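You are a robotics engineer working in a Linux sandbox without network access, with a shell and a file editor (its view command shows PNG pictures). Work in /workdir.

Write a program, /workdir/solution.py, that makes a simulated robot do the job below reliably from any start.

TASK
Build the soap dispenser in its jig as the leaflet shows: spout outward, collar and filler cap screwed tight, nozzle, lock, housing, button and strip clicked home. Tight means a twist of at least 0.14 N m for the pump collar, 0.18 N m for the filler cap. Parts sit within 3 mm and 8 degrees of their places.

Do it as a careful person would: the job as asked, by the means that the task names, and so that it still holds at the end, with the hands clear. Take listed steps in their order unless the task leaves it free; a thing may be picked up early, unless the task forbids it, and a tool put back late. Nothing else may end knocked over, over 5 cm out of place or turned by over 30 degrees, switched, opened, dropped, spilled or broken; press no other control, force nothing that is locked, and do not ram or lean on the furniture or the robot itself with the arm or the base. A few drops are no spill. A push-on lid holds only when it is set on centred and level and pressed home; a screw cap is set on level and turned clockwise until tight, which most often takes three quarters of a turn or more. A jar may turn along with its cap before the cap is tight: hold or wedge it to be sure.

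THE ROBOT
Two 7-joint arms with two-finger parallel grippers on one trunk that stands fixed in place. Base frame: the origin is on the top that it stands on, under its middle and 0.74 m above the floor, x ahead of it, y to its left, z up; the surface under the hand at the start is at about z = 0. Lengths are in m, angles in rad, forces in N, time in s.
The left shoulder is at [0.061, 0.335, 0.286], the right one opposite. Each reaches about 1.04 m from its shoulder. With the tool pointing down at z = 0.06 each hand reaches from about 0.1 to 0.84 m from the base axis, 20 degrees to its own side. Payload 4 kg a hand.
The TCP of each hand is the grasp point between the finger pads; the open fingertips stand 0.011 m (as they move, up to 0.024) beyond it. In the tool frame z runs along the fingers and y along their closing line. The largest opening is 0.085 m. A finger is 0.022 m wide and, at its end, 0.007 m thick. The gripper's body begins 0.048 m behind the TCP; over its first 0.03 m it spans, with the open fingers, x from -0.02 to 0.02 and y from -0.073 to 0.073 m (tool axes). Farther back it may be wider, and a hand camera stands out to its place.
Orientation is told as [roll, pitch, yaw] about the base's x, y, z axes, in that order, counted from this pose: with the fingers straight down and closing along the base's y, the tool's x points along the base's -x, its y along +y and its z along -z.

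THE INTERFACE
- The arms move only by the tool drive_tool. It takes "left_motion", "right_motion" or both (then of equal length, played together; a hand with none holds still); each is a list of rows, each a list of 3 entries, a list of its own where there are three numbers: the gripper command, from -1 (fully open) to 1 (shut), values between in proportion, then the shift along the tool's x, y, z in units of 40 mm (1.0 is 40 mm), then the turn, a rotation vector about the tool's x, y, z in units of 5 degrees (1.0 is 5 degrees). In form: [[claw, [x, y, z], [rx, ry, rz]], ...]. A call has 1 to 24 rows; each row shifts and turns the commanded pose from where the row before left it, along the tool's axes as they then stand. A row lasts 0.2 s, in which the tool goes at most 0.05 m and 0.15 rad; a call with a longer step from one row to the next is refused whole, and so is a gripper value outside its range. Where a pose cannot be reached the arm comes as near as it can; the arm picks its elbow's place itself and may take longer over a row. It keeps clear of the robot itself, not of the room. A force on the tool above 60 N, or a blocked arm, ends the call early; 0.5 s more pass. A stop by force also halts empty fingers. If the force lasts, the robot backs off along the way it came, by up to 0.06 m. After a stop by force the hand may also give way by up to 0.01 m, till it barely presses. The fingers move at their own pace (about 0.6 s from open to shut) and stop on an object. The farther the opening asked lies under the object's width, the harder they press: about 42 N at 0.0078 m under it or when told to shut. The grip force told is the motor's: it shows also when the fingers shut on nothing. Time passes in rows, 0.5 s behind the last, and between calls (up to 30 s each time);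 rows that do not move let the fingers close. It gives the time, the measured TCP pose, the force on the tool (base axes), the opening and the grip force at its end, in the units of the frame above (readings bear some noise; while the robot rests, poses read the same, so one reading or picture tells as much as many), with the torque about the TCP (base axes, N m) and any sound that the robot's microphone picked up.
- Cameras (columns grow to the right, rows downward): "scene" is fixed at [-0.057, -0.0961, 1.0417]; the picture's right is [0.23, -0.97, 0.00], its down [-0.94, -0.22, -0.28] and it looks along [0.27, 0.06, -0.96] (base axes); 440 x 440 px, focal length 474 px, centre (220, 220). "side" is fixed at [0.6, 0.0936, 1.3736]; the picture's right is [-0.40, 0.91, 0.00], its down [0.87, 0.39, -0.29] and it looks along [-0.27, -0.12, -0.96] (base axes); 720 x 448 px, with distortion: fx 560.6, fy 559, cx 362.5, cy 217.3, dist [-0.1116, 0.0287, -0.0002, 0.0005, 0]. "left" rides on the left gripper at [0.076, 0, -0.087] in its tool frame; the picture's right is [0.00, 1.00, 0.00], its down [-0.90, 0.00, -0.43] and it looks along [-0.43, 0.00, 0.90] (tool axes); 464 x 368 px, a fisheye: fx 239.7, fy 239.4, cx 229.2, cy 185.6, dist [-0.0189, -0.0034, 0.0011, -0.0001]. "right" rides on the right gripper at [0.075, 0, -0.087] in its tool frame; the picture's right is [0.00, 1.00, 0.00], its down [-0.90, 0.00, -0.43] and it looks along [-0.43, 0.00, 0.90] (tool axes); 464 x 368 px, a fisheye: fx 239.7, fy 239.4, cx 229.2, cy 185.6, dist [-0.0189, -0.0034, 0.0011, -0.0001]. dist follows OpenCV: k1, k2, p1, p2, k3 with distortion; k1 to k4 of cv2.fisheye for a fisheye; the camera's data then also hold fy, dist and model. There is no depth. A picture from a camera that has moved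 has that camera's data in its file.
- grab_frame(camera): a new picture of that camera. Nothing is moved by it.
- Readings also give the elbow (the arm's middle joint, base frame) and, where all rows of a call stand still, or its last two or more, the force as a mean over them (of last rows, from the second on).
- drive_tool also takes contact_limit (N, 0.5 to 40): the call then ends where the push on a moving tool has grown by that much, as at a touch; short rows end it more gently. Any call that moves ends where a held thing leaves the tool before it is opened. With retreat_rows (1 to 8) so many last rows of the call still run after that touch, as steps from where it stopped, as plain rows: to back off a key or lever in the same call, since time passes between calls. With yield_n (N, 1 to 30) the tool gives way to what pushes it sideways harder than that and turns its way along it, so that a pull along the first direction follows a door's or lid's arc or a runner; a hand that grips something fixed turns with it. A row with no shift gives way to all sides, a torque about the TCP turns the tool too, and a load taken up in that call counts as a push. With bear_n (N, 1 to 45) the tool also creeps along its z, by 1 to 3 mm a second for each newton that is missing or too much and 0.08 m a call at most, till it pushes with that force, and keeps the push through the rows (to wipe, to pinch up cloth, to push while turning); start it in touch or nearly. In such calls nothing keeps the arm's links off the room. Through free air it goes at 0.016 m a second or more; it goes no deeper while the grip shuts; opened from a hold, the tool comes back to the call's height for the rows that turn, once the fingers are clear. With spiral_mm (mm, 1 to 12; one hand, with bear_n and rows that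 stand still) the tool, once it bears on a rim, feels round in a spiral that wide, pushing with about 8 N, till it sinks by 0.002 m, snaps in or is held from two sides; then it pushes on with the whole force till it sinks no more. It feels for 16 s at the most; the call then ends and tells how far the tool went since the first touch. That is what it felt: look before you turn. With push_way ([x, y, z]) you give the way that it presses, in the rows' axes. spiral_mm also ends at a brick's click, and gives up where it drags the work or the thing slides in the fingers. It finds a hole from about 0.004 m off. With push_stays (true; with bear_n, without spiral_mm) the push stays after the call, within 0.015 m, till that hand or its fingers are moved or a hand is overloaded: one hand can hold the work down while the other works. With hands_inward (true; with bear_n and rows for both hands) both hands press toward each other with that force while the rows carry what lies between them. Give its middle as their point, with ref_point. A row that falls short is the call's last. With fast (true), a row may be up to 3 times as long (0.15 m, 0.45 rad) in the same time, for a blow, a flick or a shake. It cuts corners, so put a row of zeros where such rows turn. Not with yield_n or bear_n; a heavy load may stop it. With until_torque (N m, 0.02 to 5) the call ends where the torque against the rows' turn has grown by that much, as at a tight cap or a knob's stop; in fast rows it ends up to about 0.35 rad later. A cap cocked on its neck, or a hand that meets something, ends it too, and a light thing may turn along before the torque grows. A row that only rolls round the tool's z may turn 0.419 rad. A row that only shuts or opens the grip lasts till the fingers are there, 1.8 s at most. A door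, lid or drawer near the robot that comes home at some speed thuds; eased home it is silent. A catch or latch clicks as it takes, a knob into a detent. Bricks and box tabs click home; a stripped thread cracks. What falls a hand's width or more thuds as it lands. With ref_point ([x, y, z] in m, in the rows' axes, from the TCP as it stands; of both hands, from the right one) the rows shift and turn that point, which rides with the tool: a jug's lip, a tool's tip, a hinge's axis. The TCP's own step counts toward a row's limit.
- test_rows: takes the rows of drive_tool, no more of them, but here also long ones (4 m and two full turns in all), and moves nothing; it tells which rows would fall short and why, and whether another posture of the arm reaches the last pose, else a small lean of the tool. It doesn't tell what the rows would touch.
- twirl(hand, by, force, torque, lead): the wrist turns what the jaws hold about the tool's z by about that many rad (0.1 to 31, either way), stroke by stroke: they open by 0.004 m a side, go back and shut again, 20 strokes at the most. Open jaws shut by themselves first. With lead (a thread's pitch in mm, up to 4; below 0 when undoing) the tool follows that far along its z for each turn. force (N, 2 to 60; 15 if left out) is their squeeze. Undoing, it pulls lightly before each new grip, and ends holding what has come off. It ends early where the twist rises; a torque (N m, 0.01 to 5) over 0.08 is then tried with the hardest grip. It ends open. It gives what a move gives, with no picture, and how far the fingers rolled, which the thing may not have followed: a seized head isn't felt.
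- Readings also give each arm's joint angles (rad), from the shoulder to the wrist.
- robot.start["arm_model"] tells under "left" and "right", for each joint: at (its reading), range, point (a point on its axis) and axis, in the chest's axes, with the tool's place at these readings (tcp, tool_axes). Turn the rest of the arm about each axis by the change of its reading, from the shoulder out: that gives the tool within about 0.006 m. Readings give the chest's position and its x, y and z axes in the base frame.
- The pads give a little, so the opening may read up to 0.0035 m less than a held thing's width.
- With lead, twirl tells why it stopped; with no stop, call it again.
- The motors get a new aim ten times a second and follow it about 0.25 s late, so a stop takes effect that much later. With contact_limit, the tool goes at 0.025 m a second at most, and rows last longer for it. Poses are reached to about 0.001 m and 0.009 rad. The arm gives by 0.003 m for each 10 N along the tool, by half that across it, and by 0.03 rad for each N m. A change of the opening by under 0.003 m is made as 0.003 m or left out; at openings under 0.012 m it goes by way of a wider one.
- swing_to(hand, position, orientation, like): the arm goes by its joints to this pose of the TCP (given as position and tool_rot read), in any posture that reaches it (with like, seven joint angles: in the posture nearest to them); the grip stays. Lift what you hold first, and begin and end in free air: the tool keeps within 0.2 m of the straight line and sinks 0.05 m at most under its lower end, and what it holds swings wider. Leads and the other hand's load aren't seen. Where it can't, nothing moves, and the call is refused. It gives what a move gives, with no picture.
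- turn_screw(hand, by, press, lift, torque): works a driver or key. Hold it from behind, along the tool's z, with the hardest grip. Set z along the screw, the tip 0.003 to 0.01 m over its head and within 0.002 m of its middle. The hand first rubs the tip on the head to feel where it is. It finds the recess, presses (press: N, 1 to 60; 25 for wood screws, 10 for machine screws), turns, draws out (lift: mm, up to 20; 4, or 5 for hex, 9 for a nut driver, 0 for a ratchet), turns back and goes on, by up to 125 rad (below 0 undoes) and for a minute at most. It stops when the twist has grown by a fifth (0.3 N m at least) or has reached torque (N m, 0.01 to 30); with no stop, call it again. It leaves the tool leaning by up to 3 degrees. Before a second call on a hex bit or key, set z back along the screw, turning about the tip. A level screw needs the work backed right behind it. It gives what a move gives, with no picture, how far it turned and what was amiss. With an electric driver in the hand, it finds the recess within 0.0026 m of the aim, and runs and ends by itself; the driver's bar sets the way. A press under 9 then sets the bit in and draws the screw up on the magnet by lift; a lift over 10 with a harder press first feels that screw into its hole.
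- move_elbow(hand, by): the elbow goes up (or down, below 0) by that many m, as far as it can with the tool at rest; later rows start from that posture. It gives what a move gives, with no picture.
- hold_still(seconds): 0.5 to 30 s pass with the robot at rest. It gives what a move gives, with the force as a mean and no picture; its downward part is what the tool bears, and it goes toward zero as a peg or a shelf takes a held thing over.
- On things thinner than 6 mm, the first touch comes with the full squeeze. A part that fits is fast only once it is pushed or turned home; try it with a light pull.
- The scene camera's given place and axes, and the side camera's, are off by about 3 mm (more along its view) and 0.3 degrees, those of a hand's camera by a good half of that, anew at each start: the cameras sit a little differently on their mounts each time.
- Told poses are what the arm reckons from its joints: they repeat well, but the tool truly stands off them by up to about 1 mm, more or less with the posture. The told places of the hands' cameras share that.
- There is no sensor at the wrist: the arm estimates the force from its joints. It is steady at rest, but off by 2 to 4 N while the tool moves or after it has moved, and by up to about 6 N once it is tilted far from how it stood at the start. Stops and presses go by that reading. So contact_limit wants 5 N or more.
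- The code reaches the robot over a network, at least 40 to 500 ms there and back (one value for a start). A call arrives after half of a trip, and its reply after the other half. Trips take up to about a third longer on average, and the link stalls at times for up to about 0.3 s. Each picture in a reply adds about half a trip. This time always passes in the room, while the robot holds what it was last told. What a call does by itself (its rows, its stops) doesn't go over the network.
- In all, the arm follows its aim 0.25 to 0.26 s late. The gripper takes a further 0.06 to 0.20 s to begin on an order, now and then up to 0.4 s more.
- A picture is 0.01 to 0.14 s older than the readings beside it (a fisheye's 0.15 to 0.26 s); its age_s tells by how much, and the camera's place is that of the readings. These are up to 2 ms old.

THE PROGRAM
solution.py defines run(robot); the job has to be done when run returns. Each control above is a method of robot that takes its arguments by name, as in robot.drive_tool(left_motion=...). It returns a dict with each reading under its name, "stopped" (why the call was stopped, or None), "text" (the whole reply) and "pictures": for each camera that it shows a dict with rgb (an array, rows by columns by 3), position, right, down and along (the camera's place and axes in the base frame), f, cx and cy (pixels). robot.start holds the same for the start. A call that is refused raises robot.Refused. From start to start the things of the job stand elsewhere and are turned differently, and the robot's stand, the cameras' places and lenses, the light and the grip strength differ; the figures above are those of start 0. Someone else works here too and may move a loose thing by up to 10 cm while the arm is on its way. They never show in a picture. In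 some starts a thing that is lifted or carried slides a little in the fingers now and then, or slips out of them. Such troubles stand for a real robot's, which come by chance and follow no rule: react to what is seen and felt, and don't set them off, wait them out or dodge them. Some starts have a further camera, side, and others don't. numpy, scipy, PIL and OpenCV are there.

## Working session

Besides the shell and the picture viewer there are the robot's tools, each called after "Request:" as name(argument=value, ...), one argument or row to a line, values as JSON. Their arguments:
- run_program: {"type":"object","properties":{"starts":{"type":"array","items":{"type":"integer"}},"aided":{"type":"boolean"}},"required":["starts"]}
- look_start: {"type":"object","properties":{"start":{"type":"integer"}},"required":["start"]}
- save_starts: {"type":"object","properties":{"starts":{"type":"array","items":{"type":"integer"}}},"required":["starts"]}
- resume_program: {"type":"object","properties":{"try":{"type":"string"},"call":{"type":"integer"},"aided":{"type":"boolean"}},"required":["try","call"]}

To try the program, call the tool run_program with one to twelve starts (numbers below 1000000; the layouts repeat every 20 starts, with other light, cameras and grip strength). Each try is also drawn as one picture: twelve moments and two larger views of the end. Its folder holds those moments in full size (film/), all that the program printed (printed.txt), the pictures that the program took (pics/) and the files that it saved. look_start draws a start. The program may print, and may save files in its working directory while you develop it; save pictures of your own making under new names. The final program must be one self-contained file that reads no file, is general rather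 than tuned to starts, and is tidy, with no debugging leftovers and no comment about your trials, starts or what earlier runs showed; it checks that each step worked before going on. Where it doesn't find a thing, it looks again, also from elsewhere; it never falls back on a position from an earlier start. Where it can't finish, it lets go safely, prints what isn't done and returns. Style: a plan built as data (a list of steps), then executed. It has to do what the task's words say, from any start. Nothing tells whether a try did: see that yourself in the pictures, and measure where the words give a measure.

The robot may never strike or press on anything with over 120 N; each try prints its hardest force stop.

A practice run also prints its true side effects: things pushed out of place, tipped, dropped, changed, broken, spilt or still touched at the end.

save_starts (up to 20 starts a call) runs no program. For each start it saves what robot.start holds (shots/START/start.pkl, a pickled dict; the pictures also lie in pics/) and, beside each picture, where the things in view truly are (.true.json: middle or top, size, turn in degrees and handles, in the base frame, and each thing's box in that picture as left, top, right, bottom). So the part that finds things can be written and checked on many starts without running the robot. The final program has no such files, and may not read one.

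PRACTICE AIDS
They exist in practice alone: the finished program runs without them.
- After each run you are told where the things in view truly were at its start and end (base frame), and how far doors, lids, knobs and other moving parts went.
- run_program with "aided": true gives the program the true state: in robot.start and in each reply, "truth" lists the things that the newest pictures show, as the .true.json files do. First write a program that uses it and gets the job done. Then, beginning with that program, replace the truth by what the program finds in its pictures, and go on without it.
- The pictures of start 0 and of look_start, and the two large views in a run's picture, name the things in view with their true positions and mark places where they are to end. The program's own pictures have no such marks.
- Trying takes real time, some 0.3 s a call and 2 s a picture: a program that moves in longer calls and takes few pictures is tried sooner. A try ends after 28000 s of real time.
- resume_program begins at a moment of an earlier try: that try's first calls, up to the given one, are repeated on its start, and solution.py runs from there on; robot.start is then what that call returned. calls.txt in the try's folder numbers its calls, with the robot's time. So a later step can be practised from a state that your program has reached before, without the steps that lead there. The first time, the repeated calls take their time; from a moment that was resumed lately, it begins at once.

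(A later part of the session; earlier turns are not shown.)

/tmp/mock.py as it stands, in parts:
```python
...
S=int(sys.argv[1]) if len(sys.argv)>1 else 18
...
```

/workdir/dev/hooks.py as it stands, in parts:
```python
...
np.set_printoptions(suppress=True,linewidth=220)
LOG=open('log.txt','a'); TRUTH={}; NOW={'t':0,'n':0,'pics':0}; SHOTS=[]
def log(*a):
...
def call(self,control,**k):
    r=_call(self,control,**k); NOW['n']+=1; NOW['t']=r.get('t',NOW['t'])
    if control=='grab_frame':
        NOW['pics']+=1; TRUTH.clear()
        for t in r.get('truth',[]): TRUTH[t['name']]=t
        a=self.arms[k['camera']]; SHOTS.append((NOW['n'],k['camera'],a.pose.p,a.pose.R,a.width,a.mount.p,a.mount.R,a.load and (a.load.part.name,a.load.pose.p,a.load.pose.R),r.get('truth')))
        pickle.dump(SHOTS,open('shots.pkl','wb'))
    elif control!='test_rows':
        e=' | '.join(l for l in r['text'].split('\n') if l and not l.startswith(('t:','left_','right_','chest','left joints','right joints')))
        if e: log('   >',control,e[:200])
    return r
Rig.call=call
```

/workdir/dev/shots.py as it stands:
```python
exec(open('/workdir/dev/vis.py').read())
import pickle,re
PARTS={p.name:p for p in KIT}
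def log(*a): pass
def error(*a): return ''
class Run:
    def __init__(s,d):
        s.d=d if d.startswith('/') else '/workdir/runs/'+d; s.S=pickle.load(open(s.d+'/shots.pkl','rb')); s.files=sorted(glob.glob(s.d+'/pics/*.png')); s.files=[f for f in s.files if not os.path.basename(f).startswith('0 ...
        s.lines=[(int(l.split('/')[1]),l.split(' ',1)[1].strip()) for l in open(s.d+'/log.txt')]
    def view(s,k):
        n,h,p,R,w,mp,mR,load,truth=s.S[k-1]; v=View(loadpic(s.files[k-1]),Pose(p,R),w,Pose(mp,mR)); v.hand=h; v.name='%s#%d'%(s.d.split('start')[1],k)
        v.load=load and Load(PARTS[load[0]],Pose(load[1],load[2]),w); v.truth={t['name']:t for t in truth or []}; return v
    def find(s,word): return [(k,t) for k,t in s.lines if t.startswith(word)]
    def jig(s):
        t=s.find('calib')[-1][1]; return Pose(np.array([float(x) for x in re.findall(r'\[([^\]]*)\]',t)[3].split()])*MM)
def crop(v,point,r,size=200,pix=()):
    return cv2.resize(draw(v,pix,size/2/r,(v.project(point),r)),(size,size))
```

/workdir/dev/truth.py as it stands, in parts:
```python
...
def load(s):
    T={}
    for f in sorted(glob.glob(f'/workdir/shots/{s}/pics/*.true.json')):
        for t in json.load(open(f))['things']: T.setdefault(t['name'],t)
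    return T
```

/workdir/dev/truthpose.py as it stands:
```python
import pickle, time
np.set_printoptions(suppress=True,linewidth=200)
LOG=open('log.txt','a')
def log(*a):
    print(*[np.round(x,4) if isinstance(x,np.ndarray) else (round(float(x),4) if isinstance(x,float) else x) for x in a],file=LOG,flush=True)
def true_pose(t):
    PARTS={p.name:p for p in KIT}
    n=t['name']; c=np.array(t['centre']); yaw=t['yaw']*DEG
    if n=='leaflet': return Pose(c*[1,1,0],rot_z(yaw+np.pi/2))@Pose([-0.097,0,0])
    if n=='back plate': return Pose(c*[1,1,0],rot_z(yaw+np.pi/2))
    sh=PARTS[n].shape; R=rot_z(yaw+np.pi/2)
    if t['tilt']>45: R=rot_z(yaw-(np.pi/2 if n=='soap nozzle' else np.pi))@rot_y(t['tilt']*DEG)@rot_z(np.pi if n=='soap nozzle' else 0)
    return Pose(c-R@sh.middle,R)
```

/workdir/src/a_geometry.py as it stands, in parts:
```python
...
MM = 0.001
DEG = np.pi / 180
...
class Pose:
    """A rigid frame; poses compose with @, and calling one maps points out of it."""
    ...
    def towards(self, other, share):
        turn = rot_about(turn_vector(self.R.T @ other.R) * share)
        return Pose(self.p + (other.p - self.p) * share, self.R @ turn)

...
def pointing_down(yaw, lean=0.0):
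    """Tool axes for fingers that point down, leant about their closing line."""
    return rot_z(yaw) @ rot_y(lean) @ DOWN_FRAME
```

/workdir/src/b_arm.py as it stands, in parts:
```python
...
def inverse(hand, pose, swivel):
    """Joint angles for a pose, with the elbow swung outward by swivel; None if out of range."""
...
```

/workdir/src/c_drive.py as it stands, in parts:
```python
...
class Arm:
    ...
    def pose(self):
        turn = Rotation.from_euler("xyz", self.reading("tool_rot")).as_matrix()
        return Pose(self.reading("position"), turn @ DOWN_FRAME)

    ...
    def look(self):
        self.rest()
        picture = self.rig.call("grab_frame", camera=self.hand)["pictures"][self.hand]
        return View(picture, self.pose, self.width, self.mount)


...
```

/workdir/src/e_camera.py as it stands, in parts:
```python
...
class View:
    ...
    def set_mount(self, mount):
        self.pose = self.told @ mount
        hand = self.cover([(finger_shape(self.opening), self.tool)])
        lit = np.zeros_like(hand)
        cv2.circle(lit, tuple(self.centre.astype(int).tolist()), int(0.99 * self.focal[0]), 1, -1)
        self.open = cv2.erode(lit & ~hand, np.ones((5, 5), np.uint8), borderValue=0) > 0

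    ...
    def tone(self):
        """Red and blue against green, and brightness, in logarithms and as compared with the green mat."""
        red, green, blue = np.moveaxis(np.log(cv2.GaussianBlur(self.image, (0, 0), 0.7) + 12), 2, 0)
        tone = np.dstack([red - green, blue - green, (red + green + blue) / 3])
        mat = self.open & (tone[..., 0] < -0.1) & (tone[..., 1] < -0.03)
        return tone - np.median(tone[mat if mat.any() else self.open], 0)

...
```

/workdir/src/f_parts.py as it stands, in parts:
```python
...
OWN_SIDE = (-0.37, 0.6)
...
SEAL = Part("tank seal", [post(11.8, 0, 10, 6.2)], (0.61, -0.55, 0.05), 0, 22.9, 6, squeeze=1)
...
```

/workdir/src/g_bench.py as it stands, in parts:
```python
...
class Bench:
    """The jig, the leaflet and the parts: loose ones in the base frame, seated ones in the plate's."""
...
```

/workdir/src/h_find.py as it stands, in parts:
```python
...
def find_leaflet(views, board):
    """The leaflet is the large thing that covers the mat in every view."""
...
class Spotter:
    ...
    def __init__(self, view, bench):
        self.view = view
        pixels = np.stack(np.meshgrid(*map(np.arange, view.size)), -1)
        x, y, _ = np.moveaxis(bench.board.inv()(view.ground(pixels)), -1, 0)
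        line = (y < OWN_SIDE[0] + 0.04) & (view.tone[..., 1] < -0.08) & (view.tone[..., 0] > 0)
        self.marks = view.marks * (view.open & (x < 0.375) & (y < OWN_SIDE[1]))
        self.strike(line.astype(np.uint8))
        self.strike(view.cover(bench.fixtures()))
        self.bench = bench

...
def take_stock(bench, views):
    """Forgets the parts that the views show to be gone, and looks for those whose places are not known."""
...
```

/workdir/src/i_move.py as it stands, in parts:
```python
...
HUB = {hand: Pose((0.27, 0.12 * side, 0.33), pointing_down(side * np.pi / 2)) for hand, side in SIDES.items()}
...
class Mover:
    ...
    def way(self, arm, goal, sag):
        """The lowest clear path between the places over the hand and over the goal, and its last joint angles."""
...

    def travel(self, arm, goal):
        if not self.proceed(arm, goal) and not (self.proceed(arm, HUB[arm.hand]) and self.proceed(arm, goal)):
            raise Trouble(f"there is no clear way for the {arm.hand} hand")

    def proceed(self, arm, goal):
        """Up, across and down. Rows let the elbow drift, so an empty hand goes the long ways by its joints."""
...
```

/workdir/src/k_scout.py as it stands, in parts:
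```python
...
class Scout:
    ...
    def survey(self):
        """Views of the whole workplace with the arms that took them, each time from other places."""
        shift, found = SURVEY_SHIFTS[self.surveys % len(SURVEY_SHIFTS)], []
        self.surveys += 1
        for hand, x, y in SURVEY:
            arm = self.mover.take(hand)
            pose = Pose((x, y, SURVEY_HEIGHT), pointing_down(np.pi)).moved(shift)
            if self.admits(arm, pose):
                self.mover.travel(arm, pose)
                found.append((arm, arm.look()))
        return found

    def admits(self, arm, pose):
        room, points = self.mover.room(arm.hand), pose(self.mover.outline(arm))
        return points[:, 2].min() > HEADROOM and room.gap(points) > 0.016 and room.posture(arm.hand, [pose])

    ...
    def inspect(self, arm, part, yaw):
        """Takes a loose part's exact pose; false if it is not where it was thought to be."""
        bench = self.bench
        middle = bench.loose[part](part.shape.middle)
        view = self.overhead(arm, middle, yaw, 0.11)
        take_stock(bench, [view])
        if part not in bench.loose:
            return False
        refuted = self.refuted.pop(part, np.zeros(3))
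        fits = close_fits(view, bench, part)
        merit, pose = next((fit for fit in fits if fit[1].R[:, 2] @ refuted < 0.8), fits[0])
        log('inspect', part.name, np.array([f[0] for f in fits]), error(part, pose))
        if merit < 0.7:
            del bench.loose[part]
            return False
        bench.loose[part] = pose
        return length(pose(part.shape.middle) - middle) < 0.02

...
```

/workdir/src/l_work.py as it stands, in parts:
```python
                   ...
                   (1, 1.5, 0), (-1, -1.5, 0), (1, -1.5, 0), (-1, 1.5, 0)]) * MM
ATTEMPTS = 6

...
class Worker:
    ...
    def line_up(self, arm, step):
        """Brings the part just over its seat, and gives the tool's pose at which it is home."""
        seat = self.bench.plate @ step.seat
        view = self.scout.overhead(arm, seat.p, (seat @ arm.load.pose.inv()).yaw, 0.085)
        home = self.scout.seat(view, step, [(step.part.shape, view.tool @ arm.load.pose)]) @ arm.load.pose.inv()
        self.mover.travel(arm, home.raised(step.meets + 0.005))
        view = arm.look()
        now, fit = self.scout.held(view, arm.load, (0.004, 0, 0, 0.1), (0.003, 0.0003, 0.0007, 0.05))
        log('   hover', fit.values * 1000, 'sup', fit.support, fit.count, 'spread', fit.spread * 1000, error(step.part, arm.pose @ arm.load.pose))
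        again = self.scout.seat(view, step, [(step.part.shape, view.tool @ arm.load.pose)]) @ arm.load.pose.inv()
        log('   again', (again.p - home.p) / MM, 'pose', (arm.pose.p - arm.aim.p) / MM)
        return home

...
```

```bash
cd /workdir && grep -n -A12 "pick soap nozzle" runs/019_start18/log.txt | cut -c1-220 | head -30; grep -n -B1 -A6 "moving" runs/019_start7/log.txt runs/019_start17/log.txt | grep -E "travel|pick" | cut -c1-200; cat dev/mock.py
```

```text
57:160/28/271 pick soap nozzle left moving [0.394 0.242 0.027] -85.2134 35.0 0.0424
58-161/28/273 travel left swing 8 z 0.13 0.13 [0.394 0.242 0.09 ] -85.2134
59-166/28/284    width 0.0264 0.0264 [ 0.11  -0.098 -0.364]
60-168/28/285 travel left rows 50 z 0.1 0.1 [0.25  0.11  0.037] -90.0
61-171/28/293    > drive_tool stopped in row 5 (left hand): the held thing left the tool; the commanded pose is now the measured one
62-171/28/293 TROUBLE soap nozzle it slipped out of the fingers
63-173/28/296 travel left swing 15 z 0.15 0.43 [0.48 0.41 0.43] 90.0
64-175/28/299 travel right swing 13 z 0.4299 0.33 [ 0.4  -0.25  0.33] 180.0
65-179/29/307 travel right rows 9 z 0.33 0.33 [ 0.14 -0.25  0.33] 180.0
66-182/30/310 travel right swing 9 z 0.33 0.33 [ 0.14 -0.01  0.33] 180.0
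67-186/31/315 travel right rows 8 z 0.33 0.33 [ 0.4  -0.01  0.33] 180.0
68-189/32/318 travel right swing 13 z 0.33 0.43 [ 0.48 -0.41  0.43] -90.0
69-190/32/326 travel left swing 13 z 0.43 0.33 [0.4  0.43 0.33] 180.0
runs/019_start7/log.txt:32:98/22/199 pick lock barrel right moving [0.538 0.047 0.03 ] 116.9725 35.0 0.0357
runs/019_start7/log.txt-33-100/22/206 travel right rows 6 z 0.11 0.0901 [0.538 0.047 0.09 ] 116.9725
runs/019_start7/log.txt-36-108/22/218 travel right rows 6 z 0.13 0.11 [0.515 0.092 0.11 ] 116.9725
runs/019_start7/log.txt-37-111/23/226 travel right swing 12 z 0.13 0.33 [ 0.4  -0.25  0.33] 180.0
runs/019_start7/log.txt-38-116/24/234 travel right rows 9 z 0.33 0.33 [ 0.14 -0.25  0.33] 180.0
runs/019_start7/log.txt:49:146/32/300 pick lock barrel right moving [ 0.547 -0.062  0.028] -42.3471 0.0 0.048
runs/019_start7/log.txt-50-147/32/307 travel right swing 14 z 0.13 0.13 [ 0.547 -0.062  0.087] -42.3471
runs/019_start7/log.txt-52-154/32/320 travel right rows 4 z 0.1 0.1 [ 0.524 -0.006  0.04 ] -30.0
runs/019_start7/log.txt-54-167/32/337 travel right swing 13 z 0.13 0.13 [ 0.495 -0.07   0.11 ] -120.0
runs/019_start7/log.txt:56:172/33/351 pick lock barrel right moving [0.539 0.01  0.028] -118.201 20.0 0.0357
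runs/019_start7/log.txt-57-173/33/358 travel right swing 5 z 0.13 0.13 [0.539 0.01  0.09 ] -118.201
runs/019_start7/log.txt-59-180/33/369 travel right rows 20 z 0.115 0.115 [ 0.53  -0.007  0.049] -90.0
runs/019_start7/log.txt-61-193/33/390 travel right swing 13 z 0.15 0.15 [ 0.495 -0.05   0.11 ] -120.0
runs/019_start7/log.txt:81:235/39/447 pick soap nozzle left moving [0.248 0.175 0.027] 68.8616 35.0 0.0424
runs/019_start7/log.txt-82-236/39/449 travel left swing 8 z 0.13 0.13 [0.248 0.175 0.09 ] 68.8616
runs/019_start7/log.txt-84-243/39/462 travel left rows 17 z 0.1 0.1 [0.22  0.109 0.037] 60.0
runs/019_start7/log.txt-86-256/39/481 travel left swing 23 z 0.15 0.15 [0.144 0.114 0.11 ] 161.0
runs/019_start17/log.txt:32:97/22/177 pick lock barrel right moving [ 0.509 -0.154  0.03 ] -140.3444 35.0 0.0357
runs/019_start17/log.txt-33-98/22/183 travel right swing 10 z 0.15 0.15 [ 0.509 -0.154  0.09 ] -140.3444
runs/019_start17/log.txt-35-105/22/196 travel right rows 23 z 0.25 0.25 [ 0.47  -0.18   0.048] 90.0
runs/019_start17/log.txt-37-118/22/218 travel right swing 22 z 0.15 0.15 [ 0.435 -0.222  0.11 ] -120.0
runs/019_start17/log.txt:69:196/37/336 pick soap nozzle left moving [0.596 0.391 0.027] -89.2848 35.0 0.0424
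runs/019_start17/log.txt-70-197/37/338 travel left swing 7 z 0.17 0.17 [0.596 0.391 0.09 ] -89.2848
runs/019_start17/log.txt-72-204/37/348 travel left rows 20 z 0.115 0.115 [0.56  0.381 0.037] -120.0
runs/019_start17/log.txt-74-217/37/367 travel left swing 17 z 0.15 0.15 [0.503 0.421 0.11 ] 161.0
"""Kinematic mock: runs planner and mover on true layouts without pictures."""
import pickle,os,sys,time,glob
os.makedirs('/tmp/mk',exist_ok=True); os.chdir('/tmp/mk'); open('log.txt','w')
sys.path.insert(0,'/workdir/dev'); from truth import load
for f in sorted(glob.glob('/workdir/src/*.py'))+['/workdir/dev/hooks.py']: exec(compile(open(f).read(),f,'exec'))
_s=open('/workdir/dev/truthpose.py').read(); exec(_s[_s.index('def true_pose'):])
JIGS=eval(open('/workdir/dev/jigs.txt').read()) if os.path.exists('/workdir/dev/jigs.txt') else {}
class R:
    class Refused(Exception): pass
    def __init__(s,S):
        s.start=pickle.load(open(f'/workdir/shots/{S}/start.pkl','rb')); s.r=dict(s.start); s.r['text']=''; s.r['stopped']=None
    def swing_to(s,hand,position,orientation,like):
        s.r[hand+'_position']=position; s.r[hand+'_tool_rot']=orientation; s.r[hand+'_joint angles']=like; s.r['t']+=4; return s.r
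    def test_rows(s,**k):
        assert all(0<len(v)<=24 for v in k.values()),[len(v) for v in k.values()]; return {'text':'every row is in reach'}
    def drive_tool(s,**k):
        for h in SIDES:
            for c,d,t in k.get(h+'_motion',[]):
                assert np.linalg.norm(d)<=1.25 and np.linalg.norm(t)*np.pi/36<=0.15,(d,t)
                M=Rotation.from_euler('xyz',s.r[h+'_tool_rot']).as_matrix()@DOWN_FRAME
                s.r[h+'_position']=np.array(s.r[h+'_position'])+M@d*0.04; M=M@rot_about(np.array(t)*np.pi/36); s.r[h+'_tool_rot']=Rotation.from_matrix(M@DOWN_FRAME).as_euler('xyz')
                q=inverse(h,Pose(s.r[h+'_position'],M),0); s.r['t']+=0.2
                if q is not None: s.r[h+'_joint angles']=q
                w=(1-c)/2*0.085; s.r[h+'_width']=max(w,W[0]) if w<W[0] else w
        s.r['t']+=0.7
        return s.r
    def twirl(s,**k): return {**s.r,'stopped':'twist'}
    def hold_still(s,**k): return s.r
W=[0]; ATTEMPTS=1
def layout(S,rng=None):
    T=load(S); names={p.name:p for p in KIT}
    J=true_pose(T['back plate']) if 'back plate' in T else Pose([*JIGS[S],0])
    L=true_pose(T['leaflet']) if 'leaflet' in T else Pose(J.p+[0.178,0,0])
    loose={names[n]:true_pose(t) for n,t in T.items() if n in names}
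    for p,P in loose.items():
        if p is NOZZLE: P=Pose(P(p.shape.middle),P.R@rot_z(0))@Pose(-p.shape.middle)
        loose[p]=P.raised(-P(p.shape.points)[:,2].min())
    return J,L,loose
def bearings(self):
    self.survey(); b=self.bench; b.board,b.leaflet,b.loose=layout(S); b.plate=b.board
    for hand,side in SIDES.items():
        arm=self.mover.take(hand)
        for k in range(4):
            pose=Pose(b.board.p+UP*0.11,pointing_down(side*(85*k-10)*DEG)); po=self.admits(arm,pose)
            if not po: print('no roll',hand,k)
            elif k: arm.swing(pose,po[0])
            else: self.mover.travel(arm,pose)
def inspect(self,arm,part,yaw):
    self.overhead(arm,self.bench.loose[part](part.shape.middle),yaw,0.11); return True
Scout.get_bearings=bearings; Scout.inspect=inspect; Arm.look=lambda s:type('V',(),{'tool':s.pose})
F=Fit(np.zeros(4),np.zeros(4),1,1)
Scout.held=lambda s,v,l,a,b:(l,F); Scout.seat=lambda s,v,st,o:s.bench.plate@st.seat; Scout.in_place=lambda *a:True
def search(s,part): raise Trouble('lost')
Scout.search=search
_pick=Worker.pick
def pick(s,arm,grip):
    W[0]=grip.load.width; p=grip.load.part; room=s.mover.room(arm.hand,p)
    g=min(room.hand_gaps(grip.tool,grip.opening)[0],room.hand_gaps(grip.tool,W[0])[0])
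    if grip.landing or g<0.006: OUT.append('%s:%s%s g%.0f'%(p.name.split()[1],arm.hand[0],' L%.0f/%.0f'%(np.arccos(-grip.tool.R[2,2])/DEG,np.arccos(-grip.landing.R[2,2])/DEG) if grip.landing else '',g/MM))
    _pick(s,arm,grip)
Worker.pick=pick
if __name__=='__main__':
  for S in map(int,sys.argv[1:]):
    try: layout(S)
    except KeyError: continue
    OUT=[]; t0=time.time(); r=R(S); NOW['n']=0; print('==',S,end=' '); run(r); print('   t %.0f calls %d cpu %.0f'%(r.r['t'],NOW['n'],time.time()-t0),'; '.join(OUT))
```

```bash
cd /workdir && cat > /tmp/a.py <<'E'
exec(open('/workdir/dev/shots.py').read())
np.set_printoptions(suppress=True,precision=2,linewidth=200)
for l0,l1 in ((35,-55),(-35,55)):
  a=Pose((0.394,0.242,0.1),pointing_down(-85*DEG,l0*DEG)); b=Pose((0.25,0.11,0.1),pointing_down(-90*DEG,l1*DEG))
  for sw in (0,0.35,-0.35):
    print(l0,sw)
    for s in np.linspace(0,1,5): print('  ',inverse('left',a.towards(b,s),sw))
E
python3 /tmp/a.py; sed -n 160,172p runs/019_start18/calls.txt | cut -c1-200
```

```text
35 0
   [ 0.65  0.67 -0.    1.87  0.5   1.09 -2.66]
   [ 0.55  0.45  0.    2.1   0.25  0.74 -2.39]
   [ 0.36  0.33  0.    2.33 -0.39  0.46 -1.63]
   None
   None
35 0.35
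   None
   [ 0.05  0.54 -0.69  2.1   0.64  0.89 -2.8 ]
   [-0.28  0.44 -0.83  2.33  0.38  0.46 -2.44]
   None
   None
35 -0.35
   [ 1.    0.74  0.53  1.87  0.17  0.98 -2.31]
   [ 1.05  0.54  0.69  2.1  -0.22  0.74 -1.88]
   [ 1.    0.44  0.83  2.33 -0.87  0.67 -1.1 ]
   None
   None
-35 0
   [-0.27  0.54 -0.    2.23 -0.96  0.76 -0.54]
   [ 0.19  0.36  0.    2.3  -0.48  0.47 -1.4 ]
   [ 0.68  0.41 -0.    2.18  0.23  0.67 -2.48]
   [ 1.    0.63  0.    1.94  0.33  1.09 -2.83]
   None
-35 0.35
   [-0.72  0.62 -0.62  2.23 -0.56  0.52 -0.97]
   [-0.42  0.46 -0.8   2.3   0.31  0.43 -2.21]
   None
   None
   None
-35 -0.35
   [ 0.18  0.62  0.62  2.23 -1.15  1.06 -0.33]
   [ 0.79  0.46  0.8   2.3  -0.93  0.7  -0.91]
   [ 1.22  0.5   0.74  2.18 -0.28  0.68 -1.93]
   [ 1.38  0.7   0.55  1.94  0.02  1.03 -2.47]
   [ 1.45  0.97  0.43  1.63  0.09  1.46 -2.65]
160 271.3 s grab_frame
161 273.3 s drive_tool
162 274.1 s drive_tool
163 279.0 s swing_to
164 280.0 s drive_tool
165 283.2 s drive_tool
166 284.3 s drive_tool
167 285.3 s drive_tool
168 285.4 s test_rows
169 286.6 s drive_tool
170 291.9 s drive_tool
171 293.4 s drive_tool
172 294.8 s drive_tool
```

```bash
cd /workdir && python3 - <<'E'
import re
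def sub(f,a,b):
    s=open(f).read(); assert a in s,(f,a); open(f,'w').write(s.replace(a,b))
sub('src/h_find.py',"""        line = (y < OWN_SIDE[0] + 0.04) & (view.tone[..., 1] < -0.08) & (view.tone[..., 0] > 0)
""","""        red, blue = view.tone[..., 0], view.tone[..., 1]
        line = (y < OWN_SIDE[0] + 0.04) & (blue < -0.08) & (red > 0) & (red < -0.95 * blue)
""")
sub('src/k_scout.py',"if merit < 0.7:","if merit < 0.55:")
sub('src/k_scout.py',"""            if self.admits(arm, pose):
                self.mover.travel(arm, pose)
                return arm.look()""","""            if self.admits(arm, pose) and self.mover.reach(arm, pose):
                return arm.look()""")
sub('src/k_scout.py',"""            if self.admits(arm, pose):
                self.mover.travel(arm, pose)
                found""","""            if self.admits(arm, pose) and self.mover.reach(arm, pose):
                found""")
sub('src/i_move.py',"""    def travel(self, arm, goal):
        if not self.proceed(arm, goal) and not (self.proceed(arm, HUB[arm.hand]) and self.proceed(arm, goal)):
            raise""","""    def reach(self, arm, goal):
        \"\"\"Goes to a pose, if need be by way of the middle; false if there is no clear way.\"\"\"
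        return self.proceed(arm, goal) or (self.proceed(arm, HUB[arm.hand]) and self.proceed(arm, goal))

    def travel(self, arm, goal):
        if not self.reach(arm, goal):
            raise""")
sub('src/l_work.py',"""'pose', (arm.pose.p - arm.aim.p) / MM)
        return home""","""'pose', (arm.pose.p - arm.aim.p) / MM)
        return home.towards(again, 0.5)""")
sub('dev/hooks.py',"""    elif control!='test_rows':
""","""    elif control!='test_rows':
        for a in self.arms.values():
            if a.load: HELD.append((NOW['n'],NOW['t'],control,a.hand,a.load.part.name,a.pose.p,a.pose.R,a.width,a.force,a.load.pose.p,a.load.pose.R,next((t for t in r.get('truth',[]) if t['name']==a.load.part.name),None)))
        if 'left the tool' in r['text'] or NOW['n']%20==0: pickle.dump(HELD,open('held.pkl','wb'))
""")
sub('dev/hooks.py',"SHOTS=[]","SHOTS=[]; HELD=[]")
sub('src/l_work.py',"ATTEMPTS = 6","ATTEMPTS = 3")
E
./build.sh && cat > /tmp/a.py <<'E'
exec(open('/workdir/dev/shots.py').read())
r=Run('019_start1'); b=Bench(); b.board=b.plate=r.jig()
vs=[r.view(k) for k in range(1,9)]
for v in vs: v.set_mount(Pose(*[x for x in r.S[-1 if r.S[-1][1]==v.hand else 12][5:7]]))
b.leaflet=find_leaflet(vs,b.board); take_stock(b,vs); print(len(b.loose), b.loose.get(SEAL) and b.loose[SEAL].p, [t['centre'] for v in vs for n,t in v.truth.items() if n=='tank seal'][:1], b.board.p)
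E
python3 /tmp/a.py; timeout 200 python3 dev/mock.py 6
```

```text
1703 solution.py
14 [ 0.51 -0.36  0.  ] [[0.515, -0.363, 0.005]] [ 0.41 -0.02 -0.  ]
== 6 The dispenser is built.
   t 906 calls 628 cpu 62 seal:r L20/20 g35; barrel:l L0/0 g16; barrel:r L20/66 g34; nozzle:l L35/55 g39; spring:l L35/35 g33; housing:r L20/20 g53; cap:r L35/35 g12
```

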